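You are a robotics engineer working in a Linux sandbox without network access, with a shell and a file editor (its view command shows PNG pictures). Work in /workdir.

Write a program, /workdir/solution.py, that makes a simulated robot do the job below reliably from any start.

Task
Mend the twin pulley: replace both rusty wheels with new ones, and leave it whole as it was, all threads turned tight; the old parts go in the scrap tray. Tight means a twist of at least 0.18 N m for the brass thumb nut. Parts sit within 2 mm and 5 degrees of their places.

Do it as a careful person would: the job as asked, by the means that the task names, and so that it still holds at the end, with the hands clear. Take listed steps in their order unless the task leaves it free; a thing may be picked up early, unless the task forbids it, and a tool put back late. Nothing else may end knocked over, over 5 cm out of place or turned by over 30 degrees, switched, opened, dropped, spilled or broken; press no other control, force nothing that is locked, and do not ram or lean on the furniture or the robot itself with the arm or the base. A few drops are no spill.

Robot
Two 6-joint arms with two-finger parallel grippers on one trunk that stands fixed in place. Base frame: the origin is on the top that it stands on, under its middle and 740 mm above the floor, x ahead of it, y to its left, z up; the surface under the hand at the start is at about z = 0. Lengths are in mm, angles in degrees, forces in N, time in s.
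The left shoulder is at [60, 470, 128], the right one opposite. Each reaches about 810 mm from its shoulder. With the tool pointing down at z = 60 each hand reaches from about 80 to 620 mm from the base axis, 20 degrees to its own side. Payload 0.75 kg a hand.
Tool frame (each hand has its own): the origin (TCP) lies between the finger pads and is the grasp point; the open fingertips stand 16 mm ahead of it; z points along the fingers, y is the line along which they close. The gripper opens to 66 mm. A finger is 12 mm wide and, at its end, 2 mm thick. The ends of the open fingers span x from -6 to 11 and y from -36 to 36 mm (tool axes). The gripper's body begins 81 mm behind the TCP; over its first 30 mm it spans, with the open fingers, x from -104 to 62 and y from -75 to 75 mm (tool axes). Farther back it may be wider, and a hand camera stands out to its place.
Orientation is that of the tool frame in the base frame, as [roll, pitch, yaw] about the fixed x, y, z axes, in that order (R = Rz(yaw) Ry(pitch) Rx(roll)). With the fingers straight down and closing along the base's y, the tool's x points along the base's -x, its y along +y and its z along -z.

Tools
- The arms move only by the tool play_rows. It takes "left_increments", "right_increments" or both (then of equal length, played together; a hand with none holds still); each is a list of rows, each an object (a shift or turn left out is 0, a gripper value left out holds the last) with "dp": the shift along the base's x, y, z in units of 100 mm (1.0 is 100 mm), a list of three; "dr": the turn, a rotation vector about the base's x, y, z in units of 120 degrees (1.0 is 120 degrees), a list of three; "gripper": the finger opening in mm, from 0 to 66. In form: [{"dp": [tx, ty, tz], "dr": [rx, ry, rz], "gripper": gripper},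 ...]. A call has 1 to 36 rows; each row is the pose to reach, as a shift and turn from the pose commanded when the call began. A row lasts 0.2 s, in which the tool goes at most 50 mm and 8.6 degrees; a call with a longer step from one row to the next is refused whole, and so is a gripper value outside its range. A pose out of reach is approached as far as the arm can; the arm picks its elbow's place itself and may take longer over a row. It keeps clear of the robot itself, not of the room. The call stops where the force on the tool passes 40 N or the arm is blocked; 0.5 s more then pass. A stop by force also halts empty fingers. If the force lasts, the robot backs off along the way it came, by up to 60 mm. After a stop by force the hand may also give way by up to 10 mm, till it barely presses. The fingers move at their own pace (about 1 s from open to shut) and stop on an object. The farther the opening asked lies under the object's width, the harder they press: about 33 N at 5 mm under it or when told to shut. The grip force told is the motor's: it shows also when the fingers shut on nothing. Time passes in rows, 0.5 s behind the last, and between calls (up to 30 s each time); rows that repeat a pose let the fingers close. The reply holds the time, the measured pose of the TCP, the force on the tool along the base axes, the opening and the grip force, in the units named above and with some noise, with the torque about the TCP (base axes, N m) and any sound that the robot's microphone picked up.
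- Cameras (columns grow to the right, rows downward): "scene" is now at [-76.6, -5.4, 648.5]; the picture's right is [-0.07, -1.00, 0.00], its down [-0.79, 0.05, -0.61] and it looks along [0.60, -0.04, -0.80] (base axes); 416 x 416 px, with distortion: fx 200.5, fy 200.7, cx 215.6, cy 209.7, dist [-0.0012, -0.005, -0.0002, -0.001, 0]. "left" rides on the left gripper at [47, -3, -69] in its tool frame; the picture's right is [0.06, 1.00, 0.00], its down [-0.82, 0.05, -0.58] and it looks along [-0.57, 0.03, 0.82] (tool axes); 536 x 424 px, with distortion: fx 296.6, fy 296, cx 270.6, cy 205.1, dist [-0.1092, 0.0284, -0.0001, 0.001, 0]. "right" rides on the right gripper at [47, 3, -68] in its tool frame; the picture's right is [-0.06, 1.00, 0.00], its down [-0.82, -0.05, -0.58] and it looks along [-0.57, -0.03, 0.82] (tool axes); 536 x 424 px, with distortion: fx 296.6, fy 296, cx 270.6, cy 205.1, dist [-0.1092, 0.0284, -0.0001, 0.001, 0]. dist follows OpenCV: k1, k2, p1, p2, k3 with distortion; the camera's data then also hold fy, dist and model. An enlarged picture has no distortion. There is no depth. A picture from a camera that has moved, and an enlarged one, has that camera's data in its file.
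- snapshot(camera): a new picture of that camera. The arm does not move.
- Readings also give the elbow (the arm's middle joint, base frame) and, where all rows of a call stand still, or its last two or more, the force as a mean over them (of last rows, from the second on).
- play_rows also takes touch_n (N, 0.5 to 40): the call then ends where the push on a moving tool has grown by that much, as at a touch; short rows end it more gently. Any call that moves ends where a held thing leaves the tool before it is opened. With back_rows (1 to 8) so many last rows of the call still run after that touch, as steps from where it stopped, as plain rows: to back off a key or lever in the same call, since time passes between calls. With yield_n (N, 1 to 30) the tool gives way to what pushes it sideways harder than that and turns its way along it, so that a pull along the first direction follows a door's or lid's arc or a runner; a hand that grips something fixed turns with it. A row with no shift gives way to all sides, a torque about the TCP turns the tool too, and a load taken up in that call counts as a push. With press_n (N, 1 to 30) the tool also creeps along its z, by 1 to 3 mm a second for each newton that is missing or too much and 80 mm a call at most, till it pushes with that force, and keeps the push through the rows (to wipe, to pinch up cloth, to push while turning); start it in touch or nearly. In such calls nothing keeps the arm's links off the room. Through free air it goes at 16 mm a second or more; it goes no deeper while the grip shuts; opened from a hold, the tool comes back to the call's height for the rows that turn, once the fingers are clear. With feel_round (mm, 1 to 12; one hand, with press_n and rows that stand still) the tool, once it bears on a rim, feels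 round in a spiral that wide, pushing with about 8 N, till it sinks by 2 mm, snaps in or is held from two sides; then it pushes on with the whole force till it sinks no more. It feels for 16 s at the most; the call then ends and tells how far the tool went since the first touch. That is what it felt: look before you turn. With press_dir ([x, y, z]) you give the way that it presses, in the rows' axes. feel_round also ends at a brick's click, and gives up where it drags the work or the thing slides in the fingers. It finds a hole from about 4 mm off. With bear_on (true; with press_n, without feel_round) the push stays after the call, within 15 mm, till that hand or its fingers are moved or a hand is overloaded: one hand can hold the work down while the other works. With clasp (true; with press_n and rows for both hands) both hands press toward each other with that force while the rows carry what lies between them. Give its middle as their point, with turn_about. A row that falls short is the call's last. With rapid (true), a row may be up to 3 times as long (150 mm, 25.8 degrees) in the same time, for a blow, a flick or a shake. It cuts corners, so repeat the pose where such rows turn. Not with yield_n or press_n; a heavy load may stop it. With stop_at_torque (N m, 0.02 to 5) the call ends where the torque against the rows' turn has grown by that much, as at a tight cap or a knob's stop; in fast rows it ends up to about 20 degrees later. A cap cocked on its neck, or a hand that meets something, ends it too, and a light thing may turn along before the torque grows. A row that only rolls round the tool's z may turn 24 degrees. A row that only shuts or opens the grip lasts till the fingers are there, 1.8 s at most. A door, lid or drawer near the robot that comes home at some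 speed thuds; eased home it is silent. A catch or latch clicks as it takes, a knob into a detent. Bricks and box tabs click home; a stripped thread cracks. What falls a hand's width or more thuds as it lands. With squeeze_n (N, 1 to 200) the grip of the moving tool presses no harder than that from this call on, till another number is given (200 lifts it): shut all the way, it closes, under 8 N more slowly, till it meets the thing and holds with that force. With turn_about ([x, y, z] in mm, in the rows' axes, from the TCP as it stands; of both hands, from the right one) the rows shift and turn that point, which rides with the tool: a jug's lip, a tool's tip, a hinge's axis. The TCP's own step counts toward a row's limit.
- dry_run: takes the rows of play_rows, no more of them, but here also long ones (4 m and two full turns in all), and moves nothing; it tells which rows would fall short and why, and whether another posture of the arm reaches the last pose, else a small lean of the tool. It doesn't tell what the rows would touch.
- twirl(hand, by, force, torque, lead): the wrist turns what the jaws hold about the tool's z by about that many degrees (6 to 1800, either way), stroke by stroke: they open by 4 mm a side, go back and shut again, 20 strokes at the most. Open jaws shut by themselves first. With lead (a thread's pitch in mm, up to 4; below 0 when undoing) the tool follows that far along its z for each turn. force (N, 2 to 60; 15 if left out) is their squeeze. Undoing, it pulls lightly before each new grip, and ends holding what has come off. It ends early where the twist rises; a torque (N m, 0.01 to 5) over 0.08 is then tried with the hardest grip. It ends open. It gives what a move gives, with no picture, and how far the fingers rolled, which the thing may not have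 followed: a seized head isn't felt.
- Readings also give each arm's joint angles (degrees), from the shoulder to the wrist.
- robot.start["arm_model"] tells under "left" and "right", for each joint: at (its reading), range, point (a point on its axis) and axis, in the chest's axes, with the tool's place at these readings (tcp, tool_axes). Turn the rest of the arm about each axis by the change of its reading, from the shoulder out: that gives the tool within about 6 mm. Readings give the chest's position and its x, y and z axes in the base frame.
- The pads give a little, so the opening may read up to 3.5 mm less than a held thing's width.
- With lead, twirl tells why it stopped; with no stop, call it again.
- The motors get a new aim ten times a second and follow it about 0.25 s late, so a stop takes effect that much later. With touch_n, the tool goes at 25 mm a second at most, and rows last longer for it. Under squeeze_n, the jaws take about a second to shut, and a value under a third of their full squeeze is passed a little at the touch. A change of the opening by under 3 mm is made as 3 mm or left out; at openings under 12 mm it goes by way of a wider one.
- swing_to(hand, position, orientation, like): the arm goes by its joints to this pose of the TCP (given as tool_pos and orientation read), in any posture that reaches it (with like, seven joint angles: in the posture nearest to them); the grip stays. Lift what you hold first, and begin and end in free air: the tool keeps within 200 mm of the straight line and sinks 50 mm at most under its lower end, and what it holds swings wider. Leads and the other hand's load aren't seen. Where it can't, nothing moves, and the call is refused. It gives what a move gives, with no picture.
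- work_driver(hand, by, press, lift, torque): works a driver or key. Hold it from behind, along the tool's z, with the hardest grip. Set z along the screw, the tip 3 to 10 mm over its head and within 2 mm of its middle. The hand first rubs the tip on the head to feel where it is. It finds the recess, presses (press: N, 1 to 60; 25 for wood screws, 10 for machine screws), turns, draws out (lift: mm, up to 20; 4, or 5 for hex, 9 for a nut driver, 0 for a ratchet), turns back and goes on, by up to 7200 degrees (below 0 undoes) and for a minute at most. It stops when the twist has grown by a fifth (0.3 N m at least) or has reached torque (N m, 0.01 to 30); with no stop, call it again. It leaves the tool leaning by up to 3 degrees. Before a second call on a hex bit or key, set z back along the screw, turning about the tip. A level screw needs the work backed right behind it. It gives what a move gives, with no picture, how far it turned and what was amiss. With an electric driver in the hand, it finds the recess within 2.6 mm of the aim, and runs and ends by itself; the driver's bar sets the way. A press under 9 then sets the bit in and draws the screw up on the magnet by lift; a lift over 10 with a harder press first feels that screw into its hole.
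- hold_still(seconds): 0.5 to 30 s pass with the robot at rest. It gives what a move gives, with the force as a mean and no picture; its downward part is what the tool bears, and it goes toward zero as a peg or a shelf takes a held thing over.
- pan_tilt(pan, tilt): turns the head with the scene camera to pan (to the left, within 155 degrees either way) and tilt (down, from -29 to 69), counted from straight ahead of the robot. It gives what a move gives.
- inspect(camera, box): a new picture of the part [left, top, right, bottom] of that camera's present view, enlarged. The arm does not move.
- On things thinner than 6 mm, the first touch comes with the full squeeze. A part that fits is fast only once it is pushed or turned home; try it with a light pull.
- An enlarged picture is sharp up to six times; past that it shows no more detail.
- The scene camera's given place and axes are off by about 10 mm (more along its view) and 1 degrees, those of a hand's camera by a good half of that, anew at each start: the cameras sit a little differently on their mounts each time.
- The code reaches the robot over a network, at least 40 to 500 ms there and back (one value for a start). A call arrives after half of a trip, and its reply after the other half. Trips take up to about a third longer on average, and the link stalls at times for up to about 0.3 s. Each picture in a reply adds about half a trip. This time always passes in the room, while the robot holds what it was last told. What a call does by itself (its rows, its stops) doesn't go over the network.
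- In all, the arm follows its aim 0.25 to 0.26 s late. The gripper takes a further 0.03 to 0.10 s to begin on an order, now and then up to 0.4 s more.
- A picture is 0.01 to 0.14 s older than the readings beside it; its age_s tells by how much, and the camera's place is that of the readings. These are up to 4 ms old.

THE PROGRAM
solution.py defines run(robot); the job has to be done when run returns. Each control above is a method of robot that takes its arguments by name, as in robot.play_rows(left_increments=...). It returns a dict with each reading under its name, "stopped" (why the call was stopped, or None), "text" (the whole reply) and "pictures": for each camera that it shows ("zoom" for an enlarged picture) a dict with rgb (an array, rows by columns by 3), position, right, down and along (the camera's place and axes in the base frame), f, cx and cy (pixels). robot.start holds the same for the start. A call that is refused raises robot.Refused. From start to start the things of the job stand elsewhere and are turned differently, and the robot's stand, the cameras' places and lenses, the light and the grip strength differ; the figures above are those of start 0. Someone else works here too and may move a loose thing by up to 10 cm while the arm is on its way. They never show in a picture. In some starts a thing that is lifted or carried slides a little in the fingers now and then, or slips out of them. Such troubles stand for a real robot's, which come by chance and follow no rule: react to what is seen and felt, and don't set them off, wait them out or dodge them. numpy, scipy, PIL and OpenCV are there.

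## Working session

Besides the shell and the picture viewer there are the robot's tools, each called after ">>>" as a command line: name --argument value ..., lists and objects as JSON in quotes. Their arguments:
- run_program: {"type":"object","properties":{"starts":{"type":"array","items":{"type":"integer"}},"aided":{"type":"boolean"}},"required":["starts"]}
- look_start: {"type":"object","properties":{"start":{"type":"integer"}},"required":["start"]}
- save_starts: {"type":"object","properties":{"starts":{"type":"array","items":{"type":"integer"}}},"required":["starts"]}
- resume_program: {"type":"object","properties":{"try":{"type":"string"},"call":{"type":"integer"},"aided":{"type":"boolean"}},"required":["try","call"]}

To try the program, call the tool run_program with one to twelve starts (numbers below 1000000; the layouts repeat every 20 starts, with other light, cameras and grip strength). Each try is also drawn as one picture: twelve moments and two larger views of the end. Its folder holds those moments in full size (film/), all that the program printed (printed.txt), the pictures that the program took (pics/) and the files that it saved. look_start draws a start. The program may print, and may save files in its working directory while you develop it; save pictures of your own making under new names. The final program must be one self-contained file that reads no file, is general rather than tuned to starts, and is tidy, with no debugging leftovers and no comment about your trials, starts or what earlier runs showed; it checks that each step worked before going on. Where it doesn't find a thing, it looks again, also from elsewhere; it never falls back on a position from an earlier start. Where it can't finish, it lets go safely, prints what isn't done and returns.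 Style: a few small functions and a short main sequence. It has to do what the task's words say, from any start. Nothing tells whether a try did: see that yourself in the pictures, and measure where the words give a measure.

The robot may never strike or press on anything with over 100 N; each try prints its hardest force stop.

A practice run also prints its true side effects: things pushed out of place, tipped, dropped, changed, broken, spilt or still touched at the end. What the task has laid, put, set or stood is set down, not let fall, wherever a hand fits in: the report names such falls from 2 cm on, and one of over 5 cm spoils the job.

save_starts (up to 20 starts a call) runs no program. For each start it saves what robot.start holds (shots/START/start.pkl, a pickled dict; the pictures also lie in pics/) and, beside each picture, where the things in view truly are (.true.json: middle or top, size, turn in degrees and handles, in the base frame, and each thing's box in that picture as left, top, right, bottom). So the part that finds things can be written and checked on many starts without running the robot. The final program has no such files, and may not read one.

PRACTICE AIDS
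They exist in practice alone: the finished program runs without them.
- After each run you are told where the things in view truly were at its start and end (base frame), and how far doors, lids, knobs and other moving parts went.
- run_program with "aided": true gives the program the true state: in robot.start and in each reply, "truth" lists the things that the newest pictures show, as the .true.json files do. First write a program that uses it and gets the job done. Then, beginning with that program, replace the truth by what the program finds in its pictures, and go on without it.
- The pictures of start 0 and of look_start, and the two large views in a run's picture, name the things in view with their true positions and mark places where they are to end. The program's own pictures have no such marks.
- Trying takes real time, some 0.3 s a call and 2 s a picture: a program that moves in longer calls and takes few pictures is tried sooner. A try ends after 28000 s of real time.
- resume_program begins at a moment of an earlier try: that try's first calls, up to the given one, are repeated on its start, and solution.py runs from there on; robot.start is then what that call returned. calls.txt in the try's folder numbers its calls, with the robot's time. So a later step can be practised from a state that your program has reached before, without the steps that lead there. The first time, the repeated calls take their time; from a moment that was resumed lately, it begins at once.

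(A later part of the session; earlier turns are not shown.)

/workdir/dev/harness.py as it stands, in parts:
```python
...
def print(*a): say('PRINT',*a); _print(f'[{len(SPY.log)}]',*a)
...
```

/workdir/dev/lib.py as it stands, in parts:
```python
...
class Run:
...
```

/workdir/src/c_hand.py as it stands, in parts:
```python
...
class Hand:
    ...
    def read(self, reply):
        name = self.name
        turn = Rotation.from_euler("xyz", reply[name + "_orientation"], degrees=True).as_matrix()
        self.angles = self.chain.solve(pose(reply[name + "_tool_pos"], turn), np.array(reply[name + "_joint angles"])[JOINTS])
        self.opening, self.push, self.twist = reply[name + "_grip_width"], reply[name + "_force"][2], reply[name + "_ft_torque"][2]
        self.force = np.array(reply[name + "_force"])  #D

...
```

```bash
cd /workdir && cat src/d_bench.py dev/harness.py
```

```text
# ---------------------------------------------------------------- the bench and what lies on it

REACH, NEAREST, PANS = 565.0, 125.0, (0, -20, 20)
FINGERS = [(x, y, 0) for x in (-8, 12) for y in (-55, -45, -35, 35, 45, 55)]
BODY = [(x, side * y, 0) for x, y in ((-104, 30), (-70, 50), (-35, 75), (35, 75), (62, 30)) for side in (-1, 1)]


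@dataclass(eq=False)
class Part:
    """A thing to handle.  Its place is the middle of its underside; seat is that point in the pulley's frame.
    Its state is seated, held, loose, lost or scrapped."""
    name: str
    shape: Shape
    place: np.ndarray
    state: str
    seat: tuple = None
    red: bool = False

    @property
    def opening(self):
        return min(WIDE_OPEN, self.shape.size[1] + 17)

    def grasp(self, facing):
        """The tool's pose for holding it: the cover beside its middle, where a brass tab stands in the way."""
        ahead, height = {id(COVER): (-25, 2), id(NUT): (0.7, 3)}.get(id(self.shape), (3, 2))
        return upright(self.place[:3, 3], facing) @ pointing_down((ahead, 0, TIP + height))

    def lookout(self, facing):
        """The tool's pose at travelling height from which the hand camera sees all of it."""
        ahead, height = min(0, 20 - self.shape.size[0] / 2), HOVER + 25 * (self.shape is TRAY)
        return upright((*self.place[:2, 3], 0), facing) @ pointing_down((ahead, 0, height))


class Bench:
    """What is known of the table: the pulley, the tray, the parts, and where there is room."""

    def __init__(self, robot):
        self.robot, self.parts = robot, []
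        self.hands = [Hand(robot, "left"), Hand(robot, "right")]
        self.pulley = self.tray = self.room_low = self.room_high = None
        self.scene_error = np.eye(4)

    def rest(self, but=None):
        """Take the hands up and aside."""
        for hand in self.hands:
            home = pointing_down((280, hand.side * 430, 270))
            if hand is not but and norm(hand.tool[:3, 3] - home[:3, 3]) > 50:
                hand.rise()
                hand.move(home)

    def survey(self, pan=0):
        """A map of the table from enlarged pictures of the scene camera."""
        self.rest()
        self.robot.pan_tilt(pan=pan, tilt=58)
        size = np.tile(self.robot.start["pictures"]["scene"]["rgb"].shape[1::-1], 2)
        boxes = [np.array([u, v, u + 0.34, v + 0.31]) * size for u in (0, 0.33, 0.66) for v in (0.33, 0.63)]
        views = [View(self.robot.inspect(camera="scene", box=[int(n) for n in box])["pictures"]["zoom"]) for box in boxes]
        for view in views:
            view.T = inv(self.scene_error) @ view.T
        return Plan(views)

    def overlook(self, hand, xy):
        """A map of the table round a point, from high above it with a hand's camera."""
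        self.rest(but=hand)
        facing, out = hand.bearing(xy), np.clip(hand.distance(xy) - 50, 220, 450)
        hand.rise()
        hand.move(upright((*(hand.shoulder + hand.shift[:2]), 0), facing) @ pointing_down((out, 0, 270)), opening=None if hand.part else WIDE_OPEN)
        return Plan([hand.look()])

    def map_room(self, plan):
        """Distances to all else on the table, for the fingers, and to tall things, for the gripper's body."""
        other = ((plan.filled > 0.5) | ~plan.seen) & (self.gap(Plan.GRID) > 22)
        other = cv2.morphologyEx(other.astype(np.uint8), cv2.MORPH_OPEN, np.ones((3, 3), np.uint8))
        tall = cv2.distanceTransform(other, cv2.DIST_L2, 5) * Plan.CELL > 30
        for xy, radius in [((0, 0), 35)] + [(hand.shoulder, 70) for hand in self.hands]:
            tall |= norm(Plan.GRID - xy, axis=-1) < radius
        self.room_low, self.room_high = (cv2.distanceTransform(np.uint8(mask == 0), cv2.DIST_L2, 5) * Plan.CELL for mask in (other, tall))

    def gap(self, xy, but=None):
        """How far these points lie from the pulley, the tray and the loose parts."""
        things = [part for part in (self.tray, *self.parts) if part and part is not but and part.state == "loose"]
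        return np.min([FRAME.gap(self.pulley, xy)] + [part.shape.gap(part.place, xy) for part in things], axis=0)

    def unexplained(self, but=None):
        """For the cells of a map: 0 where a hand reaches and no other known thing lies, else -1."""
        far = np.min([hand.distance(Plan.GRID) for hand in self.hands], axis=0)
        return -1.0 * ((self.gap(Plan.GRID, but) < 5) | (far < NEAREST) | (far > REACH + 25))

    def facing(self, hand, part):
        """The way for the hand to face at a part that leaves it the most room and its wrist unrolled."""
        bearing = hand.bearing(part.place[:2, 3])

        def cells(xy):
            return tuple(np.clip((xy - Plan.GRID[0, 0]) / Plan.CELL, 0, np.array(Plan.GRID.shape[:2]) - 1).astype(int).T)

        def merit(yaw):
            fingers, body = (apply(part.grasp(yaw), points)[:, :2] for points in (FINGERS, BODY))
            room = np.minimum(self.room_low[cells(fingers)], self.gap(fingers, but=part)).clip(-20, 15)
            above, roll = self.room_high[cells(body)].clip(0, 25), abs(wrapped(yaw - bearing))
            return room.min() + room.mean() + above.min() + above.mean() - roll / 30 - max(0, roll - 140)

        if part.state == "seated":
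            return yaw_of(self.pulley) + min((-90, 90), key=lambda yaw: abs(wrapped(yaw_of(self.pulley) + yaw - bearing)))
        return max(np.arange(0, 360, 10) if part.shape.round else yaw_of(part.place) + np.array([0, 180]), key=merit)

    def free_spot(self, part, hands):
        """A clear place on the mat near the pulley, in reach of these hands and, if it can be, of no other."""
        xy, radius = Plan.GRID, part.shape.size[0] / 2
        merit = (np.minimum(self.room_low, self.gap(xy, but=part)) - radius).clip(None, 45) + 0.4 * self.room_high.clip(0, 110 + radius)
        merit -= 0.03 * norm(xy - self.pulley[:2, 3], axis=-1)
        for hand in self.hands:
            far = hand.distance(xy)
            if hand in hands:
                merit -= 3 * (far - REACH + 12).clip(0) + 0.03 * (far - 470).clip(0) + (280 - far).clip(0)
            else:
                merit -= 0.15 * (REACH + 60 - far).clip(0, 80)
        return xy[np.unravel_index(merit.argmax(), merit.shape)]

    def hand_for(self, *points):
        """The hand that best reaches all these points of the table, else the first of them."""
        def stretch(hand):
            far = [hand.distance(xy) for xy in points]
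            return max(far) if NEAREST < min(far) and max(far) < REACH else 1000 + far[0]
        return min(self.hands, key=stretch)

    def blockers(self, hand, view, but=None):
        """The shapes that may hide edges from a hand's camera, with their poses in its frame."""
        seated = [(part.shape, inv(view.T) @ part.place) for part in self.parts
                  if part.state == "seated" and part not in (but, hand.part)]
        return seated + ([(hand.part.shape, inv(hand.mount) @ hand.held)] if hand.part else [])

    def sight(self, hand):
        """Find where the hand truly is from how its camera sees the pulley."""
        for _ in range(2):
            view, doubt = hand.look(), (8, 8, 8, 2.5, 2.5, 2.5)
            blockers = self.blockers(hand, view)
            T, agree = view.search(FRAME, inv(view.T) @ self.pulley, doubt, 80, blockers, rolls=(-4, 0, 4), scales=(0.94, 1, 1.06))
            if agree < 0.85:
                T, agree = view.fit(FRAME, T, doubt, blockers)
            trace('frame', view, FRAME, T, agree, self.pulley @ inv(T), view.T)  #D
            if agree > 0.55:
                hand.correct(self.pulley @ inv(T))
                view.T = hand.tool @ hand.mount
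                return view
        raise Trouble(f"the {hand.name} camera does not make out the pulley")

    def sight_from_afar(self, hand):
        """Like sight, for a hand that may be a long way from where it is thought to be."""
        xy = self.pulley[:2, 3]
        near = -1.0 * (norm(Plan.GRID - xy, axis=-1) > 120)
        for seen in self.overlook(hand, xy).find(FRAME, yaw=yaw_of(self.pulley), bonus=near)[:1]:
            hand.shift[:2] += xy - seen[:2, 3]
            say('afar', xy - seen[:2, 3], yaw_of(seen))  #D
        self.sight(hand)

    def spot(self, hand, part, fixed=False):
        """Look for a loose part at about its place; if it is there, learn just where, and the hand's true height."""
        view = hand.look()
        turn = 0.1 if part.shape.round else 15
        T, agree = view.search(part.shape, inv(view.T) @ part.place, (25, 25, 5, 1, 1, turn), 70, self.blockers(hand, view),
                               rolls=(0,) if part.shape.round else range(-15, 16, 5), scales=(0.95, 1, 1.05))
        seen = view.T @ T
        trace('spot ' + part.name, view, part.shape, T, agree, seen, part.place)  #D
        if agree < 0.55 or abs(seen[2, 3] - part.place[2, 3]) > 16 or tilt_of(seen) > 8:
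            return False
        if part.state != "scrapped" and any(other.state == "loose" and other is not part and other.shape.gap(other.place, seen[:2, 3]) < 0 for other in self.parts):
            return False
        part.place = upright((*(part.place if fixed else seen)[:2, 3], part.place[2, 3]), yaw_of(seen))
        hand.correct(part.place @ inv(T))
        return True

    def whereabouts(self, part, hand):
        """Places where a loose part may be: where it was, then what a hand's camera and the scene camera show."""
        last = part.place
        if part.state != "lost":
            yield last
        for make_plan in (lambda: self.overlook(hand, last[:2, 3]), self.survey, lambda: self.survey(pan=-20)):
            bonus = self.unexplained(but=part) - norm(Plan.GRID - last[:2, 3], axis=-1).clip(0, 300) / 2000
            yield from make_plan().find(part.shape, part.red, yaw_of(last), bonus)[:2]

    def locate(self, part, choose_hand):
        """Bring a hand over a loose part, wherever it now lies; gives that hand and the way it faces."""
        last = part.place
        for part.place in self.whereabouts(part, choose_hand()):
            hand = choose_hand()
            if NEAREST < hand.distance(part.place[:2, 3]) < REACH + 25:
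                self.rest(but=hand)
                hand.rise()
                hand.move(part.lookout(self.facing(hand, part)), opening=None if hand.part else part.opening)
                if self.spot(hand, part):
                    part.state = "loose"
                    return hand, self.facing(hand, part)
        part.place = last
        raise Trouble(f"the {part.name} is nowhere to be seen")


# ======== development harness
import pickle as _pk, time as _time
np.set_printoptions(precision=1,suppress=True,linewidth=200)
class Spy:
    def __init__(s,robot):
        s._r=robot; s.start=robot.start; s.Refused=robot.Refused; s.log=[]; s.truth=robot.start.get('truth'); s.last=robot.start
    def __getattr__(s,name):
        def call(**k):
            r=getattr(s._r,name)(**k)
            e=dict(r); e['pictures']={c:{a:b for a,b in p.items() if a!='rgb'} for c,p in r.get('pictures',{}).items()}
            s.log.append((name,k,e)); s.truth=r.get('truth',s.truth)
            if 't' in r: s.last=r
            for l in r['text'].split('\n'):
                if 'sound' in l or 'heard' in l: say('SOUND',l)
            return r
        return call
    def true(s,name): return [(t['centre'],t['tilt']) for t in s.truth or [] if name in t['name'] and 'centre' in t]
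NOTES=[]; LINES=[]
_run=run
def run(robot):
    global SPY
    SPY=Spy(robot)
    try: _run(SPY)
    except Exception as e:
        import traceback; _print('CRASH',repr(e),[(f.name,f.lineno) for f in traceback.extract_tb(e.__traceback__)][2:])
    finally:
        _pk.dump(dict(start={k:v for k,v in robot.start.items() if k!='pictures'},log=SPY.log,notes=NOTES),open('log.pkl','wb'))
        open('say.txt','w').write('\n'.join(LINES)+'\n')
def say(*a): LINES.append(f'[{len(SPY.log)}] '+' '.join(f'{x:.2f}' if isinstance(x,float) else str(x) for x in a))
_print=print
def print(*a): say('PRINT',*a); _print(f'[{len(SPY.log)}]',*a)
def trace(what,view,shape,T,agree,new,old):
    d=inv(old)@new; name=[k for k,v in globals().items() if v is shape][0]
    NOTES.append(dict(call=len(SPY.log),what=what,shape=name,T=T,agree=agree,new=new,old=old))
    say('  ~',what,round(agree,2),d[:3,3],rotvec(d[:3,:3]))
```

```bash
cd /workdir && cat src/e_job.py; cat dev/brief.py dev/show.py dev/raw.py
```

```text
# ---------------------------------------------------------------- handling

def wake(bench):
    """Take the hands up and aside, and find how their cameras sit."""
    for hand in bench.hands:
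        hand.move(raised(hand.tool, max(0, 270 - hand.tool[2, 3])), opening=WIDE_OPEN)
    bench.rest()
    for hand in bench.hands:
        for _ in range(4):
            if hand.calibrate():
                break
            hand.roll(35)
        else:
            raise Trouble(f"the {hand.name} camera does not make out its fingers")


def find_pulley(bench):
    """Find the pulley with the scene camera and both hands' cameras; their difference corrects the scene camera."""
    for pan in PANS:
        for bench.pulley in bench.survey(pan).find(FRAME)[:1]:
            for hand in bench.hands:
                bench.sight_from_afar(hand)
            bench.scene_error = pose((*np.mean([hand.shift[:2] for hand in bench.hands], axis=0), 0))
            bench.pulley = inv(bench.scene_error) @ bench.pulley
            for hand in bench.hands:
                hand.shift -= bench.scene_error[:3, 3]
            say('pulley', bench.pulley[:2, 3], yaw_of(bench.pulley), bench.scene_error[:2, 3], [(h.shift, h.bend[3:]) for h in bench.hands])  #D
            return
    raise Trouble("the pulley is not in sight")


def find_supplies(bench):
    """Find the scrap tray and the two new wheels, and map the free room on the mat."""
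    for pan in PANS:
        plan, bench.tray = bench.survey(pan), None
        for place in plan.find(TRAY, red=True, yaw=90)[:1]:
            bench.tray = Part("scrap tray", TRAY, place, "loose", red=True)
            wheels = plan.find(WHEEL, bonus=bench.unexplained())
            say('survey', place[:2, 3], [w[:2, 3] for w in wheels])  #D
            if len(wheels) >= 2:
                new_wheels = [Part("new wheel", WHEEL, place, "loose") for place in sorted(wheels[:2], key=lambda T: T[1, 3])]
                bench.parts += new_wheels
                bench.map_room(plan)
                return new_wheels
    raise Trouble("the tray and two new wheels are not all in sight")


def seated_part(bench, name, shape, seat, red=False):
    bench.parts.append(Part(name, shape, bench.pulley @ upright(seat, 90), "seated", seat, red))
    return bench.parts[-1]


def go_over(bench, hand, xy, facing, opening=None):
    """Bring the hand over a point of the pulley, and find where it truly is."""
    bench.rest(but=hand)
    hand.rise()
    hand.move(pointing_down((*xy, HOVER), facing), opening=opening)
    try:
        bench.sight(hand)
    except Trouble:
        bench.sight_from_afar(hand)
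        raise


def measure(bench, hand, part):
    """How far over its supposed place a part sits on its pin; None if it is not to be seen there."""
    view = bench.sight(hand)
    blockers = bench.blockers(hand, view, but=part) + [(FRAME, inv(view.T) @ bench.pulley)]
    T, agree = view.search(part.shape, inv(view.T) @ part.place, (0.1, 0.1, 6, 1, 1, 1), 30, blockers)
    trace('measure ' + part.name, view, part.shape, T, agree, view.T @ T, part.place)  #D
    off = (view.T @ T - part.place)[:3, 3]
    return off[2] if agree > 0.45 and norm(off[:2]) < 2 else None


def grip(bench, hand, part, facing):
    """Lower the open fingers round a part close below them, and shut them on it."""
    def look():
        if part.state == "seated":
            bench.sight(hand)
        elif part.shape is NUT:
            bench.spot(hand, part, fixed=True)

    hand.line_up(part.grasp(facing), look, 6, 1.2 if part.shape is NUT else 1.8)
    hand.feel(hand.tool[2, 3] - part.grasp(facing)[2, 3])
    hand.take(part, facing)


def pick(bench, part, aim):
    """Take a part off its pin or off the mat, with a hand that also reaches the point aim if one does."""
    def choose_hand():
        return bench.hand_for(part.place[:2, 3], aim)

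    if part.state == "seated":
        hand = choose_hand()
        facing = bench.facing(hand, part)
        go_over(bench, hand, part.grasp(facing)[:2, 3], facing, part.opening)
    else:
        hand, facing = bench.locate(part, choose_hand)
        hand.move(raised(part.grasp(facing), 26), pace=25)
        if not bench.spot(hand, part):
            raise Trouble(f"the {part.name} is no longer under the hand")
    grip(bench, hand, part, facing)
    pace, part.state = (9 if part.state == "seated" else 30), "held"
    hand.rise(pace)
    return hand


def set_down(hand, place, state):
    """Set the held part down on a level surface; tells whether the place was clear."""
    part = hand.part
    hand.carry(raised(place, HOVER - TIP - place[2, 3]))
    hand.look()
    hand.carry(hand.above(place, 20), pace=30)
    hand.carry(hand.above(place, 8), pace=8)
    hand.feel(hand.load[2, 3] - place[2, 3] + 10)
    say('set down', part.name, hand.load[:3, 3], tilt_of(hand.load), hand.force)  #D
    clear = hand.load[2, 3] < place[2, 3] + 7
    if clear:
        part.state, part.place = state, upright((*hand.load[:2, 3], place[2, 3]), yaw_of(hand.load))
        hand.release()
    hand.rise()
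    return clear


def park(bench, hand, also=()):
    """Set the held part down on a free spot of the mat, in reach of the hands in also as well."""
    part = hand.part
    for _ in range(3):
        xy = bench.free_spot(part, [hand, *also])
        part.place = upright((*xy, 0), yaw_of(hand.load))
        if set_down(hand, upright((*xy, 0), bench.facing(hand, part)), "loose"):
            return
        bench.room_low = np.minimum(bench.room_low, norm(Plan.GRID - xy, axis=-1) - 40)
    raise Trouble(f"there is no clear spot for the {part.name}")


def scrap(bench, hand):
    """Lay the held wheel in the free half of the tray, and see that it lies there."""
    part = hand.part
    _, facing = bench.locate(bench.tray, lambda: hand)
    half = 1 if any(other.state == "scrapped" for other in bench.parts) else -1
    for along in (38 * half, -38 * half):
        if set_down(hand, upright(apply(bench.tray.place, (along, 0, TRAY_FLOOR)), facing), "scrapped"):
            bench.spot(hand, part)  #D
            return
    raise Trouble(f"there is no room in the tray for the {part.name}")


def enter(bench, hand, goal, depth):
    """Press the part lightly on the pin's top and slide it about until its hole has sunk by depth over the pin."""
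    hand.nudge(down=hand.load[2, 3] - goal[2, 3] + 4)
    for attempt in range(9):
        bench.sight(hand)
        off = (hand.load - goal)[:3, 3]
        say('enter', off, hand.force)  #D
        if off[2] < -depth:
            return True
        aside = 0.25 * max(0, attempt - 1) * np.array([np.cos(2.4 * attempt), np.sin(2.4 * attempt)])
        hand.nudge(aside - off[:2], down=1.5 * (attempt < 6 and hand.push < 5))
    return False


def thread(bench, hand, top, depth, facing):
    """Put the held part's hole over its pin, whose top is at that height; gives the part's pose on its seat."""
    part = hand.part
    goal = upright((*apply(bench.pulley, part.seat)[:2], top), facing)
    go_over(bench, hand, (goal @ inv(hand.held))[:2, 3], facing)
    for _ in range(3):
        hand.line_up(goal, lambda: bench.sight(hand), 4, 1.0)
        if enter(bench, hand, goal, depth):
            return raised(goal, part.seat[2] - top)
        hand.move(raised(hand.tool, 12))
    raise Trouble(f"the {part.name} does not go onto its pin")


def mount(bench, hand):
    """Slide the held part down its pin, let go, and see that it sits on its seat."""
    part = hand.part
    facing = bench.facing(hand, Part(part.name, part.shape, bench.pulley @ pose(part.seat), "seated"))
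    seat = thread(bench, hand, STUD_TOP if part.shape is COVER else PIN_TOP, 2.0, facing)
    for wiggle in (0, 1.5, -1.5, 0):
        hand.carry(raised(seat, 1) @ upright((0, 0, 0), wiggle), pace=5)
        hand.feel(hand.load[2, 3] - seat[2, 3] + 1)
        bench.sight(hand)
        say('slid', (inv(seat) @ hand.load)[:3, 3], tilt_of(hand.load), hand.force)  #D
        if hand.load[2, 3] < seat[2, 3] + 3:
            break
    part.state, part.place = "seated", seat
    hand.release()
    hand.move(raised(hand.tool, 30))
    over = measure(bench, hand, part)
    if over is None or over > 1.7:
        part.place = raised(seat, over or 0)
        raise Trouble(f"the {part.name} does not sit on its seat")


def bring(bench, part, aim, put):
    """Pick a part up and put it at the point aim, by way of the mat if it has to change hands."""
    hand = pick(bench, part, aim)
    if hand.distance(aim) > REACH + 5:
        park(bench, hand, also=bench.hands)
        hand = pick(bench, part, aim)
    put(bench, hand)


def look_on_pin(bench, part):
    """See whether a part that was lost over the pulley has fallen onto its pin."""
    last, seat = part.place, bench.pulley @ upright(part.seat, 90)
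    if part.state == "lost" and norm((last - seat)[:2, 3]) < 40:
        hand, part.state, part.place = bench.hand_for(seat[:2, 3]), "seated", seat
        facing = bench.facing(hand, part)
        go_over(bench, hand, part.grasp(facing)[:2, 3], facing, part.opening)
        over = measure(bench, hand, part)
        part.state, part.place = ("lost", last) if over is None else ("seated", raised(seat, over))


def recover(bench):
    """After trouble: put down what the hands hold, and take them up."""
    for hand in bench.hands:
        if hand.part and hand.part.state == "seated":
            hand.release()
        hand.rise(9)
        if hand.part:
            park(bench, hand)
    for part in bench.parts:
        look_on_pin(bench, part)


def persist(step, bench, *arguments):
    """Do a step; what goes wrong is tried again from how things then stand."""
    for attempt in range(6):
        try:
            if attempt:
                recover(bench)
            return step(bench, *arguments)
        except Trouble as trouble:
            print(trouble)
            if 'nowhere' in str(trouble) and attempt > 1: break  #D
    raise Trouble("repeated tries did not help")


# ---------------------------------------------------------------- the nut

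STROKE, THREAD_END, TIGHT = 320.0, 64.5, 0.18


def wind_back(bench, hand, nut, way):
    """Roll the open hand back over the nut for a stroke that way round, measure the nut's height and grip it."""
    facing = hand.bearing(nut.place[:2, 3]) - way * STROKE / 2
    hand.move(hand.above(nut.grasp(facing), 8), opening=nut.opening)
    over = measure(bench, hand, nut)
    if over is None:
        nut.state = "lost"
        raise Trouble("the brass thumb nut is not on its thread")
    nut.place = raised(nut.place, over)
    say('nut height', nut.place[2, 3], SPY.true('nut'))  #D
    grip(bench, hand, nut, facing)


def comes_off(bench, hand):
    """Pull on the gripped nut, and see whether it leaves the stud."""
    hand.feel(-10, force=10)
    bench.sight(hand)
    say('pulled', hand.load[2, 3], hand.force)  #D
    if hand.load[2, 3] > THREAD_END + 2 and hand.opening > hand.width - 4:
        hand.part.state = "held"
        hand.rise()
        return True
    hand.part.state = "seated"
    hand.release()
    return False


def unscrew(bench, nut):
    """Turn the nut off stroke by stroke, and set it aside."""
    if nut.state != "seated":
        return bring(bench, nut, nut.place[:2, 3], park) if nut.state == "lost" else None
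    hand = bench.hand_for(nut.place[:2, 3])
    go_over(bench, hand, nut.place[:2, 3], yaw_of(bench.pulley), nut.opening)
    for _ in range(14):
        wind_back(bench, hand, nut, 1)
        hand.roll(STROKE)
        if nut.place[2, 3] < THREAD_END - 3.5:
            hand.release()
        elif comes_off(bench, hand):
            return park(bench, hand)
    raise Trouble("the brass thumb nut does not come off")


def start_thread(bench, hand):
    """Set the held nut on the stud, give it a first stroke and make sure that the thread has taken it."""
    nut, xy = hand.part, bench.pulley[:2, 3]
    thread(bench, hand, STUD_TOP, 1.2, hand.bearing(xy) + STROKE / 2)
    say('held', hand.held[:3, 3], tilt_of(hand.held), tilt_of(hand.tool))  #D
    hand.feel(3, force=4)
    hand.roll(-STROKE, pace=12)
    nut.place = upright((*xy, THREAD_END - 1))
    if comes_off(bench, hand):
        raise Trouble("the brass thumb nut does not take the thread")


def tighten(hand, idle):
    """Turn the gripped nut on in small steps until it is well tight or the fingers slip round it; gives the
    greatest twist beyond the idle twist of the wrist's friction."""
    turned, strained, best = 0, 0, 0.0
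    while turned < STROKE and strained < 15 and best < 1.8 * TIGHT:
        step = 3 if hand.twist - idle > 0.08 or best > 0.15 else 12
        hand.roll(-step, pace=6)
        turned, best = turned + step, max(best, hand.twist - idle)
        strained += best > 0.15
        say('twist', turned, hand.twist - idle, hand.opening, [t['yaw'] for t in SPY.truth or [] if 'nut' in t['name']])  #D
    return best


def screw_on(bench, nut):
    """Put the nut on the stud, run it down and tighten it."""
    if nut.state != "seated":
        bring(bench, nut, bench.pulley[:2, 3], start_thread)
    hand, idle, twists = bench.hand_for(nut.place[:2, 3]), [], []
    go_over(bench, hand, nut.place[:2, 3], yaw_of(bench.pulley), nut.opening)
    for _ in range(14):
        wind_back(bench, hand, nut, -1)
        if nut.place[2, 3] > nut.seat[2] + 2:
            hand.roll(-STROKE)
            idle.append(hand.twist)
        else:
            twists.append(tighten(hand, np.median(idle or 0.08)))
        hand.release()
        if max(twists, default=0) > 1.8 * TIGHT or sum(twist > 1.3 * TIGHT for twist in twists) > 1:
            print(f"the brass thumb nut is tightened with {max(twists):.2f} N m")
            return hand.rise()
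    raise Trouble("the brass thumb nut does not get tight")


# ---------------------------------------------------------------- the job

def mend(bench):
    wake(bench)
    persist(find_pulley, bench)
    nut = seated_part(bench, "brass thumb nut", NUT, (0, 0, 57))
    cover = seated_part(bench, "cover plate", COVER, (0, 0, 49))
    collars = [seated_part(bench, "steel collar", COLLAR, (0, y, 40)) for y in (-PIN_Y, PIN_Y)]
    old_wheels = [seated_part(bench, "rusty wheel", WHEEL, (0, y, 28), red=True) for y in (-PIN_Y, PIN_Y)]
    new_wheels = find_supplies(bench)
    for new, old in zip(new_wheels, old_wheels):
        new.seat = old.seat

    persist(unscrew, bench, nut)
    for part in (cover, *collars):
        persist(bring, bench, part, part.place[:2, 3], park)
    for wheel in old_wheels:
        persist(bring, bench, wheel, bench.tray.place[:2, 3], scrap)
    for part in (*new_wheels, *collars, cover):
        persist(bring, bench, part, apply(bench.pulley, part.seat)[:2], mount)
    persist(screw_on, bench, nut)
    bench.rest()


def run(robot):
    try:
        mend(Bench(robot))
    except Trouble as trouble:
        print("GAVE UP", trouble)
import sys,glob,re
f=glob.glob('/workdir/runs/'+sys.argv[1]+'*')[0]+'/say.txt'; lo,hi=int(sys.argv[2]),int(sys.argv[3]); allv=len(sys.argv)>4
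for l in open(f):
    m=re.match(r'\[(\d+)\]',l)
    if not m or not lo<=int(m[1])<=hi: continue
    if '~ frame' in l and not allv and float(l.split()[3])>0.7: continue
    if '~ held' in l and not allv and float(l.split()[3])>0.7: continue
    l=l.replace('; the commanded pose is now the measured one','').replace(' (the readings are from after the stop)','').replace('the force on the tool passed its limit','FORCE').replace('brass thumb ','')
    print(re.sub(r'\[ ','[',re.sub(r' +',' ',l.strip()))[:150])
exec(open('/workdir/dev/lib.py').read())
# show.py run cols scale calls...
R=Run(sys.argv[1]); sheet([R.show(int(c),scale=float(sys.argv[3])) for c in sys.argv[4:]],'/workdir/dev/m.png',int(sys.argv[2]))
exec(open('/workdir/dev/lib.py').read())
np.set_printoptions(precision=1)
R=Run(sys.argv[1])
for a,b in zip(sys.argv[2::2],sys.argv[3::2]):
  for i in range(int(a),int(b)+1):
    n,k,r=R.log[i-1]
    if n!='play_rows': print(i,n,{a:b for a,b in k.items() if a!='camera'}, r.get('text','')[-0:0]); continue
    h='left' if 'left_increments' in k else 'right'; rows=k[h+'_increments']
    print(i,h[0],len(rows),'dp',np.array(rows[-1]['dp'])*100,'dr',np.array(rows[-1]['dr'])*120,'g',rows[0].get('gripper',''),'->',r[h+'_tool_pos'],r[h+'_orientation'][:2],'F',r[h+'_force'],'Tz',r[h+'_ft_torque'][2],'w',r[h+'_grip_width'],(r['stopped'] or '')[:40])
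  print()
```

```bash
cd /workdir && cat dev/lib.py; python3 dev/brief.py 015_start110 180 200 all; echo; python3 dev/brief.py 015_start110 395 412 all; python3 dev/raw.py 015_start110 188 196 398 410
```

```text
import json,pickle,sys,glob,os
from PIL import Image, ImageDraw
for _f in sorted(glob.glob('/workdir/src/[a-z]_*.py')): exec(open(_f).read())
def say(*a): pass
def trace(*a): pass
np.set_printoptions(precision=2,suppress=True,linewidth=200)
def load(path):
    d=json.load(open(path[:-4]+'.json')); d['rgb']=np.array(Image.open(path).convert('RGB')); return d
def overlay(v,items,scale=2,gamma=0.6,box=None,text=''):
    im=Image.fromarray((255*(v.rgb/255)**gamma).astype(np.uint8)); im=im.resize((int(im.width*scale),int(im.height*scale)),Image.BICUBIC); d=ImageDraw.Draw(im); r=1 if scale>=2 else .6
    for pts,T,c in items:
        for u,w in v.project(apply(T,pts[:,:3])):
            u,w=(u+.5)*scale-.5,(w+.5)*scale-.5; d.ellipse([u-r,w-r,u+r,w+r],fill=c)
    if box is not None: im=im.crop([b*scale for b in box])
    ImageDraw.Draw(im).text((3,3),text,fill=(255,255,0)); return im
def sheet(ims,out,cols=2):
    w=max(i.width for i in ims);h=max(i.height for i in ims); W=Image.new('RGB',(w*cols,h*((len(ims)+cols-1)//cols)))
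    for k,im in enumerate(ims): W.paste(im,((k%cols)*w,(k//cols)*h))
    W.save(out)
class Run:
    def __init__(s,d):
        s.dir=glob.glob('/workdir/runs/'+d+'*')[0]; s.__dict__.update(pickle.load(open(s.dir+'/log.pkl','rb')))
        files=sorted([f for f in glob.glob(s.dir+'/pics/*.png') if not os.path.basename(f).startswith('000_')],key=lambda f:int(os.path.basename(f).split('_')[0]))
        s.pics=dict(zip([i+1 for i,(n,k,r) in enumerate(s.log) if n in('snapshot','inspect')],files))
    def view(s,c): return View(load(s.pics[c]))
    def show(s,c,**k):
        v=s.view(c); N=[n for n in s.notes if n['call']==c]
        return overlay(v,[(v.visible(globals()[n['shape']],n['T'],()),n['T'],(0,255,0) if n['shape']=='FRAME' else (255,0,255)) for n in N],text=f"{c} "+' '.join(f"{n['what']} {n['agree']:.2f}" for n in N),**k)
[181] take steel collar 20.80 [2.6 3.4 16.2] [-0.6 -1. 1. ]
[184] ~ held 0.75 [0.2 0. -0.4] [0.1 1.2 -0. ]
[188] felt 9.68 [1.4 -3.6 6.6]
[189] set down steel collar [-124.8 -161.5 -0.2] 1.98 [1. -1.4 3.9]
[193] ~ frame 0.00 [-0. 0. 0.] [0. -0. 0.]
[194] ~ frame 0.00 [0. 0. 0.] [0. 0. -0.]
[196] afar [-1.3 -6.7] -3.00
[197] ~ frame 0.92 [-0.7 11.2 2.5] [0.6 0.3 -0. ]
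[197] PRINT the right camera does not make out the pulley
[199] ~ frame 0.92 [1.3 -3.7 0.9] [-0.3 0. 0.1]

[398] take steel collar 20.80 [1. -2.4 17.5] [-0.6 -1.3 6.3]
[401] ~ held 0.87 [0.9 0. -0.7] [0. 1.8 0. ]
[401] ~ frame 0.00 [0. 0. 0.] [0. -0. 0.]
[402] ~ held 0.91 [-0.2 -0. 0.2] [0. 0.4 0. ]
[402] ~ frame 0.00 [0. 0. 0.] [0. 0. -0.]
[404] ~ held 0.89 [-0.1 -0. 0.1] [-0. 0.3 -0. ]
[404] afar [-4.3 -15.7] 0.00
[405] ~ held 0.87 [-0.2 0. 0.2] [-0.2 0.2 -0. ]
[405] ~ frame 0.88 [-0.3 19.5 6.1] [0.9 -0. 0.2]
[405] PRINT the right camera does not make out the pulley
[407] ~ held 0.91 [0.1 -0.1 -0.4] [-0.2 0.5 0. ]
[408] stopped stopped in row 5 (right hand): FORCE at 40 N
[408] PRINT the right arm was stopped in row 5 (right hand): FORCE at 40 N
[411] ~ held 0.90 [0.2 0.1 -0. ] [-0.2 0.4 0. ]
188 r 2 dp [ 0.8 -0.7 -3.6] dr [-0.4 -0.4  0. ] g  -> [-129.8, -167.8, 17.0] [179.9, 2.2] F [1.4, -3.6, 6.6] Tz 0.03 w 20.8 
189 r 2 dp [0.  1.2 2.7] dr [ 0.7 -0.1  0. ] g  -> [-130.1, -166.4, 17.1] [-179.7, 2.5] F [1.0, -1.4, 3.9] Tz 0.0 w 20.8 
190 r 1 dp [0. 0. 0.] dr [0. 0. 0.] g 39.0 -> [-128.0, -164.1, 17.4] [-179.5, 2.6] F [0.4, 0.7, -0.1] Tz -0.01 w 38.6 
191 r 5 dp [ -0.5   0.4 114.1] dr [1.1 1.2 0.4] g  -> [-129.7, -167.4, 121.4] [-179.8, 2.8] F [-0.2, 0.5, -1.5] Tz 0.01 w 38.6 
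192 r 12 dp [330.  141.9 -15.8] dr [ -3.8   0.4 -50. ] g 66.0 -> [-27.5, -120.4, 127.4] [179.6, 2.8] F [-0.3, -2.1, 0.2] Tz -0.02 w 65.7 
193 snapshot {} 
194 snapshot {} 
195 r 10 dp [211.9 -86.8 145.6] dr [ -2.7   1.6 -52.3] g 66.0 -> [183.1, -202.6, 270.7] [178.0, 0.1] F [-0.1, -1.2, -1.4] Tz 0.02 w 65.7 
196 snapshot {} 

398 r 1 dp [0. 0. 0.] dr [0. 0. 0.] g 0.0 -> [-132.0, -168.3, 16.7] [178.3, 0.2] F [-0.6, -1.3, 6.3] Tz -0.01 w 20.8 
399 r 6 dp [ -4.9   3.3 106.7] dr [1.5 1.7 0.8] g  -> [-133.1, -168.0, 111.6] [178.0, 0.6] F [-0.1, -0.7, -1.8] Tz 0.02 w 20.8 
400 r 13 dp [328.4 128.8 -10.7] dr [ -0.9  -0.2 -39.5] g  -> [-38.0, -128.7, 111.6] [177.8, 0.6] F [0.1, -2.2, -0.7] Tz -0.02 w 20.8 
401 snapshot {} 
402 snapshot {} 
403 r 10 dp [ 212.2 -154.2  164. ] dr [ -0.8   0.3 -44.6] g  -> [173.2, -277.3, 273.6] [177.2, -0.7] F [-0.7, 0.3, -2.2] Tz -0.06 w 20.8 
404 snapshot {} 
405 snapshot {} 
406 r 8 dp [  92.3  -26.3 -219.1] dr [  2.6  -2.8 -12.9] g  -> [265.0, -304.0, 62.6] [179.0, 4.3] F [0.3, -0.3, 0.6] Tz 0.0 w 20.8 
407 snapshot {} 
408 r 5 dp [-41.2  96.2 -61.3] dr [ 3.  -1.9  0.3] g  -> [235.4, -239.8, 17.6] [179.0, 6.1] F [-0.7, 0.0, 2.8] Tz -0.03 w 20.8 stopped in row 5 (right hand): the force
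409 r 16 dp [ 0.4  2.7 93.6] dr [ 0.9 -0.3  0.4] g  -> [233.8, -239.0, 104.8] [178.4, 6.1] F [-0.6, 0.7, -2.0] Tz -0.03 w 20.8 
410 r 2 dp [  7.5 -13.7   3.4] dr [-1.2  1.4  0.8] g  -> [241.7, -251.9, 109.8] [177.8, 4.5] F [-0.3, 0.9, -1.1] Tz -0.04 w 20.8 
```

```bash
cd /workdir && python3 - <<'E'
exec(open('dev/lib.py').read())
R=Run('015_start110')
for c in (192,195,400,403,406,290,291,292,293,294,295):
    n,k,r=R.log[c-1]; print(c,n,r['text'][:700].split('\nleft_tool')[0]); print([ (a,r[a]) for a in r if 'joint' in a and 'right' in a]); print()
print(R.log[191][2].keys())
E
python3 dev/raw.py 015_start110 280 297; python3 dev/brief.py 015_start110 280 300 all
```

```text
192 play_rows t: 251.2
[('right_joint angles', [103.3, 1.7, 0.0, 107.6, 1.4, 68.2, -20.1]), ("right joints allow a turn about the tool's z of", [0.0, -150.0])]

195 play_rows t: 254.2
[('right_joint angles', [63.9, -11.8, 0.0, 94.8, 2.0, 97.2, -7.0]), ("right joints allow a turn about the tool's z of", [180.0, -160.0])]

400 play_rows t: 495.6
[('right_joint angles', [104.8, 3.3, 0.0, 108.8, 2.4, 67.8, -12.2]), ("right joints allow a turn about the tool's z of", [0.0, -160.0])]

403 play_rows t: 498.6
[('right_joint angles', [57.3, -24.1, 0.0, 105.1, 2.6, 100.4, -13.6]), ("right joints allow a turn about the tool's z of", [180.0, -160.0])]

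406 play_rows t: 502.2
[('right_joint angles', [37.0, -10.2, 0.0, 135.2, 3.2, 51.5, -23.6]), ("right joints allow a turn about the tool's z of", [200.0, -150.0])]

290 snapshot taken
[]

291 play_rows t: 376.3
[('right_joint angles', [-0.9, -12.9, 0.0, 84.0, 10.6, 111.1, -80.1]), ("right joints allow a turn about the tool's z of", [250.0, -90.0])]

292 play_rows t: 377.7
[('right_joint angles', [-10.5, -3.0, 0.0, 62.2, 17.5, 125.5, -83.1]), ("right joints allow a turn about the tool's z of", [250.0, -90.0])]

293 play_rows t: 378.5
[('right_joint angles', [-10.7, -2.9, 0.0, 62.1, 17.8, 125.6, -83.1]), ("right joints allow a turn about the tool's z of", [250.0, -90.0])]

294 play_rows t: 382.4
[('right_joint angles', [-21.5, 17.3, 0.0, 93.8, 11.0, 51.4, -101.8]), ("right joints allow a turn about the tool's z of", [270.0, -70.0])]

295 play_rows t: 384.5
[('right_joint angles', [-14.1, 14.1, 0.0, 117.8, 10.2, 18.0, -80.8]), ("right joints allow a turn about the tool's z of", [250.0, -90.0])]

dict_keys(['stopped', 'text', 't', 'left_tool_pos', 'left_orientation', 'left_force', 'left_ft_torque', 'left_grip_width', 'left_gripper_force', 'left_joint angles', 'left_elbow', 'right_tool_pos', 'right_orientation', 'right_force', 'right_ft_torque', 'right_grip_width', 'right_gripper_force', 'right_joint angles', 'right_elbow', 'right hand out of reach, approached as far as the arm can', "right joints allow a turn about the tool's z of", 'chest position', 'chest axes', 'head pan, tilt', 'truth', 'pictures'])
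280 pan_tilt {'pan': 0, 'tilt': 58} 
281 inspect {'box': [0, 137, 141, 266]} 
282 inspect {'box': [0, 262, 141, 391]} 
283 inspect {'box': [137, 137, 278, 266]} 
284 inspect {'box': [137, 262, 278, 391]} 
285 inspect {'box': [274, 137, 416, 266]} 
286 inspect {'box': [274, 262, 416, 391]} 
287 r 24 dp [-335.   125.3 -205. ] dr [-37.3 -16.2  23.7] g 66.0 -> [20.0, -432.7, 280.9] [171.0, 7.3] F [1.0, 0.6, 0.2] Tz 0.02 w 65.9 
288 snapshot {} 
289 r 24 dp [247.7  51.3 -96.7] dr [-3.9 20.8 33.2] g  -> [262.8, -384.3, 180.7] [167.7, -14.0] F [-2.7, -0.4, -1.1] Tz -0.02 w 65.9 
290 snapshot {} 
291 r 27 dp [ 61.8 -55.6 155.6] dr [ 15.4 -20.5  46.5] g  -> [326.6, -439.9, 334.6] [176.4, 9.5] F [-1.4, -0.5, -1.6] Tz -0.02 w 65.9 
292 r 14 dp [  7.9  67.2 326.9] dr [ 7.1 32.5 12.5] g  -> [345.8, -473.4, 391.4] [174.6, 14.5] F [-1.3, 1.1, -1.6] Tz 0.0 w 65.9 
293 r 16 dp [-193.1 -124.7  161.6] dr [-41.    2.2 -16.3] g  -> [345.9, -473.4, 391.7] [174.5, 14.7] F [-2.0, 0.7, -2.3] Tz -0.02 w 65.9 
294 r 16 dp [ 183.3 -152.  -285.7] dr [-12.7 -22.5 -10. ] g  -> [524.1, -621.2, 100.6] [-161.1, 6.7] F [-2.7, 0.9, -0.8] Tz -0.02 w 65.9 
295 r 18 dp [ -26.9  228.6 -274.9] dr [ 22.  -18.3  -8.3] g  -> [504.1, -570.1, 32.4] [-151.8, 12.1] F [-1.3, 0.4, 1.1] Tz -0.02 w 65.7 stopped in row 8 (right hand): the force
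296 r 14 dp [ 3.1  0.8 86.3] dr [ 0.1 -1.2  0.3] g  -> [506.6, -569.7, 108.2] [-151.8, 12.3] F [0.3, 0.4, -1.3] Tz -0.01 w 65.9 
297 r 16 dp [-378.2  225.8   -9.4] dr [ 4.7 33.4  1.8] g 66.0 -> [134.6, -346.9, 115.1] [179.2, 0.3] F [1.6, 1.6, 0.9] Tz 0.04 w 65.9 

[288] ~ spot new wheel 0.88 [-0.6 7.3 -4.4] [0.1 -0.5 0. ]
[290] ~ spot new wheel 0.99 [-3.8 5. 3.5] [0.3 -0.2 -0. ]
[291] line [-252.9 -0.6] 318.29 113.10
[292] line [-308.4 -27. ] 374.67 128.87
[293] line [-308.6 -27.3] 374.96 128.80
[294] line [-360.8 318.2] 84.42 32.84
[295] stopped stopped in row 8 (right hand): FORCE at 46 N
[295] PRINT the right arm was stopped in row 8 (right hand): FORCE at 46 N
[298] ~ spot new wheel 0.95 [2.5 -0.7 0.3] [0.3 -0.2 -0. ]
[300] ~ spot new wheel 0.83 [0.5 0.4 1.3] [-0.7 -0.3 -0. ]
```

```bash
cd /workdir && ls runs/015_start110 runs/015_start110/film; ls runs | tail -8; ls shots | head -30
```

```text
runs/015_start110:
calls.txt
film
film.png
log.pkl
pics
printed.txt
say.txt
solution.py

runs/015_start110/film:
00_0s.png
01_34s.png
02_64s.png
03_105s.png
04_143s.png
05_200s.png
06_246s.png
07_341s.png
08_421s.png
09_580s.png
10_683s.png
11_785s.png
013_start101
013_start106
013_start110
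014_start100
015_start100
015_start101
015_start106
015_start110
0
1
10
11
12
13
14
15
16
17
18
19
2
3
4
5
6
7
8
9
```

```bash
cd /workdir && python3 dev/raw.py 015_start110 262 280; python3 dev/brief.py 015_start110 240 287 all; python3 - <<'E'
exec(open('dev/lib.py').read())
R=Run('015_start110')
for c in range(260,296):
    n,k,r=R.log[c-1]
    ks=[a for a in r if 'reach' in a or 'short' in a]
    print(c,n,r.get('right_joint angles'),[(a,r[a]) for a in ks])
import collections
C=collections.Counter()
for run in ('100','101','106','110'):
    R=Run('015_start'+run)
    for n,k,r in R.log:
        for a in r: C[a]+=1
print(C)
E
```

```text
262 snapshot {} 
263 l 3 dp [  1.8 -32.1 -36.7] dr [2.8 0.3 0.5] g  -> [176.8, 273.2, 105.2] [179.9, -1.9] F [-0.1, 0.9, -2.1] Tz -0.03 w 49.4 
264 snapshot {} 
265 l 5 dp [  5.3  -3.6 -70.3] dr [-7.  -3.1  0.5] g  -> [183.2, 265.2, 39.1] [176.9, 6.0] F [0.2, 0.4, 0.4] Tz 0.05 w 49.4 
266 l 4 dp [ -1.4  -1.3 -11.7] dr [ 2.2  1.1 -0.8] g  -> [181.1, 267.9, 24.8] [178.1, 3.6] F [-1.0, 0.5, -0.3] Tz 0.02 w 49.4 
267 l 2 dp [-0.5  0.8 -2.2] dr [ 0.4  0.3 -0. ] g  -> [181.0, 268.6, 22.8] [178.2, 3.1] F [-0.5, 1.3, -0.6] Tz 0.01 w 49.4 
268 l 2 dp [-0.5  0.9 -2.2] dr [ 0.5  0.3 -0. ] g  -> [181.1, 268.5, 22.1] [178.4, 2.5] F [-1.0, 2.3, 4.7] Tz -0.02 w 49.4 
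269 l 2 dp [-0.5  0.9 -2.2] dr [0.4 0.3 0. ] g  -> [181.1, 268.3, 21.7] [178.4, 2.5] F [-1.3, 2.6, 11.0] Tz -0.06 w 49.4 
270 l 2 dp [0.2 0.3 1.7] dr [-0.1 -0.2  0. ] g  -> [181.2, 268.2, 21.7] [178.4, 2.5] F [0.6, 0.7, 6.4] Tz -0.03 w 49.4 
271 l 1 dp [0. 0. 0.] dr [0. 0. 0.] g 66.0 -> [181.6, 267.8, 22.1] [178.5, 2.6] F [-0.1, 1.6, 1.2] Tz 0.01 w 65.9 
272 l 4 dp [ 1.3 -4.7 91.1] dr [-1.2 -0.3 -0.3] g  -> [181.4, 266.0, 106.2] [178.7, 2.7] F [-0.9, 0.3, -1.3] Tz -0.04 w 65.9 
273 snapshot {} 
274 l 10 dp [108.1 181.3 157.4] dr [-2.4  4.2 89.9] g  -> [289.0, 442.2, 265.5] [-178.2, 1.8] F [-0.6, 0.2, -1.8] Tz -0.03 w 65.9 
275 r 9 dp [-105.8  257.   -92.5] dr [ 1.1 -1.8 48.5] g 66.0 -> [175.7, -162.4, 167.8] [177.6, 0.2] F [-0.4, -2.2, -1.1] Tz -0.04 w 65.9 
276 snapshot {} 
277 r 7 dp [-55.4 -83.3 120.9] dr [ 5.4 -1.6  7.3] g 66.0 -> [121.2, -239.8, 286.7] [175.8, 4.9] F [0.8, 0.0, -0.7] Tz 0.03 w 65.9 
278 snapshot {} 
279 r 10 dp [ -99.9 -212.7  -13.3] dr [  4.2   3.5 -54.8] g  -> [31.8, -431.7, 284.0] [170.3, 5.2] F [0.2, 0.1, -0.6] Tz 0.08 w 65.9 
280 pan_tilt {'pan': 0, 'tilt': 58} 

[240] ~ held 0.75 [-0. -0. 0.] [0.1 0.1 0. ]
[244] felt 15.44 [0.8 -0.1 7.8]
[245] set down rusty wheel [182.4 191.7 9.4] 1.45 [0.7 0. 2. ]
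[248] ~ spot rusty wheel 0.82 [-3. 1.6 2.9] [0.2 -0.8 0. ]
[251] ~ frame 0.97 [-0.2 -11.3 -0.6] [-2.2 -1.1 -0.5]
[253] ~ frame 0.92 [0.2 -0.6 -0.4] [-0.1 0. -0. ]
[253] line [0.5 -2.1] 1.22 0.32
[255] ~ frame 0.93 [-0. -0.2 0.2] [-0. -0. 0.]
[255] line [0.2 0.8] 6.80 0.09
[258] take rusty wheel 49.40 [4.9 0.7 18.7] [0.2 3.2 0.2]
[262] ~ held 0.57 [0.1 0.1 1.7] [0.1 -3.5 0. ]
[262] ~ spot scrap tray 0.90 [-0.3 -1.2 -5.3] [-0.2 1.5 0.4]
[264] ~ held 0.59 [-0.2 -0.1 -1.6] [-0.5 3.2 0. ]
[269] felt 14.81 [-1.3 2.6 11. ]
[270] set down rusty wheel [184.3 265.9 8.8] 1.35 [0.6 0.7 6.4]
[273] ~ spot rusty wheel 0.81 [-3. -5. 2.1] [-0.1 -0.9 0. ]
[276] ~ spot new wheel 0.00 [0. 0. 0.] [0. -0. 0.]
260 play_rows [11.8, -24.2, 0.0, 106.6, 2.5, 97.9, 13.1] []
261 play_rows [11.8, -24.1, 0.0, 106.7, 2.5, 97.9, 13.2] []
262 snapshot None []
263 play_rows [11.8, -24.1, 0.0, 106.7, 2.5, 97.9, 13.2] []
264 snapshot None []
265 play_rows [11.9, -24.1, 0.0, 106.8, 2.5, 97.9, 13.2] []
266 play_rows [11.9, -24.1, 0.0, 106.8, 2.5, 97.9, 13.2] []
267 play_rows [11.9, -24.1, 0.0, 106.8, 2.5, 97.8, 13.2] []
268 play_rows [11.9, -24.1, 0.0, 106.8, 2.5, 97.8, 13.2] []
269 play_rows [11.9, -24.1, 0.0, 106.9, 2.5, 97.8, 13.2] []
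270 play_rows [11.9, -24.1, 0.0, 106.9, 2.5, 97.8, 13.2] []
271 play_rows [11.9, -24.1, 0.0, 106.9, 2.5, 97.8, 13.2] []
272 play_rows [11.9, -24.1, 0.0, 106.9, 2.5, 97.8, 13.2] []
273 snapshot None []
274 play_rows [11.9, -24.1, 0.0, 106.9, 2.5, 97.8, 13.2] []
275 play_rows [68.1, -5.2, 0.0, 107.7, 2.2, 76.5, 20.4] []
276 snapshot None []
277 play_rows [73.0, -25.6, 0.0, 103.9, 2.5, 95.8, 18.2] []
278 snapshot None []
279 play_rows [175.2, -57.5, 0.0, 119.5, -12.1, 121.1, 165.0] [('right hand out of reach, approached as far as the arm can', 'row 9 (row 9: joint 1 at its end (1 is at the shoulder); short by 16.0 mm and 3.0 degrees)')]
280 pan_tilt [175.2, -57.5, 0.0, 119.6, -12.1, 121.1, 165.0] []
281 inspect None []
282 inspect None []
283 inspect None []
284 inspect None []
285 inspect None []
286 inspect None []
287 play_rows [175.4, -54.3, 0.0, 119.6, -11.3, 120.2, 167.1] [('right hand out of reach, approached as far as the arm can', 'row 3 (row 3: joint 1 at its end (1 is at the shoulder); short by 17.0 mm and 2.0 degrees)')]
288 snapshot None []
289 play_rows [16.5, -14.2, 0.0, 116.4, 7.1, 95.1, -18.3] []
290 snapshot None []
291 play_rows [-0.9, -12.9, 0.0, 84.0, 10.6, 111.1, -80.1] []
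292 play_rows [-10.5, -3.0, 0.0, 62.2, 17.5, 125.5, -83.1] [('right hand out of reach, approached as far as the arm can', 'row 4 (row 4: joint 5 at its end (1 is at the shoulder); short by 25.0 mm and 2.0 degrees)')]
293 play_rows [-10.7, -2.9, 0.0, 62.1, 17.8, 125.6, -83.1] [('right hand out of reach, approached as far as the arm can', 'row 1 (row 1: joint 5 at its end (1 is at the shoulder); short by 6.0 mm and 1.0 degrees)')]
294 play_rows [-21.5, 17.3, 0.0, 93.8, 11.0, 51.4, -101.8] []
295 play_rows [-14.1, 14.1, 0.0, 117.8, 10.2, 18.0, -80.8] [('right hand out of reach, approached as far as the arm can', "row 8 (row 8: the arm can't take that pose from this posture; short by 10.0 mm and 1.0 degrees)")]
Counter({'stopped': 2144, 'text': 2144, 'truth': 2144, 'pictures': 2144, 't': 1626, 'left_tool_pos': 1626, 'left_orientation': 1626, 'left_force': 1626, 'left_ft_torque': 1626, 'left_grip_width': 1626, 'left_gripper_force': 1626, 'left_joint angles': 1626, 'left_elbow': 1626, 'right_tool_pos': 1626, 'right_orientation': 1626, 'right_force': 1626, 'right_ft_torque': 1626, 'right_grip_width': 1626, 'right_gripper_force': 1626, 'right_joint angles': 1626, 'right_elbow': 1626, 'chest position': 1626, 'chest axes': 1626, 'head pan, tilt': 1626, "right joints allow a turn about the tool's z of": 849, "left joints allow a turn about the tool's z of": 768, 'stops so far': 728, 'taken': 464, 'left_mean force': 169, 'right_mean force': 169, 'right hand out of reach, approached as far as the arm can': 19, '2.95 times; it has an f, cx and cy of its own': 9, '2.92 times; it has an f, cx and cy of its own': 7, '2.88 times; it has an f, cx and cy of its own': 5, '2.89 times; it has an f, cx and cy of its own': 4, '2.86 times; it has an f, cx and cy of its own': 4, '2.77 times; it has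 an f, cx and cy of its own': 4, '2.76 times; it has an f, cx and cy of its own': 3, '2.85 times; it has an f, cx and cy of its own': 3, '2.75 times; it has an f, cx and cy of its own': 3, '2.79 times; it has an f, cx and cy of its own': 2, 'stopped in row 8 (right hand)': 2, '2.91 times; it has an f, cx and cy of its own': 2, '2.83 times; it has an f, cx and cy of its own': 2, '2.93 times; it has an f, cx and cy of its own': 2, '2.81 times; it has an f, cx and cy of its own': 2, 'heard': 2, '2.78 times; it has an f, cx and cy of its own': 2, 'stopped in row 16 (left hand)': 1, 'stopped in row 11 (left hand)': 1, 'stopped in row 9 (left hand)': 1, 'stopped in row 4 (left hand)': 1, 'stopped in row 2 (left hand)': 1, 'stopped in row 7 (right hand)': 1, 'stopped in row 5 (right hand)': 1, 'stopped in row 6 (right hand)': 1})
```

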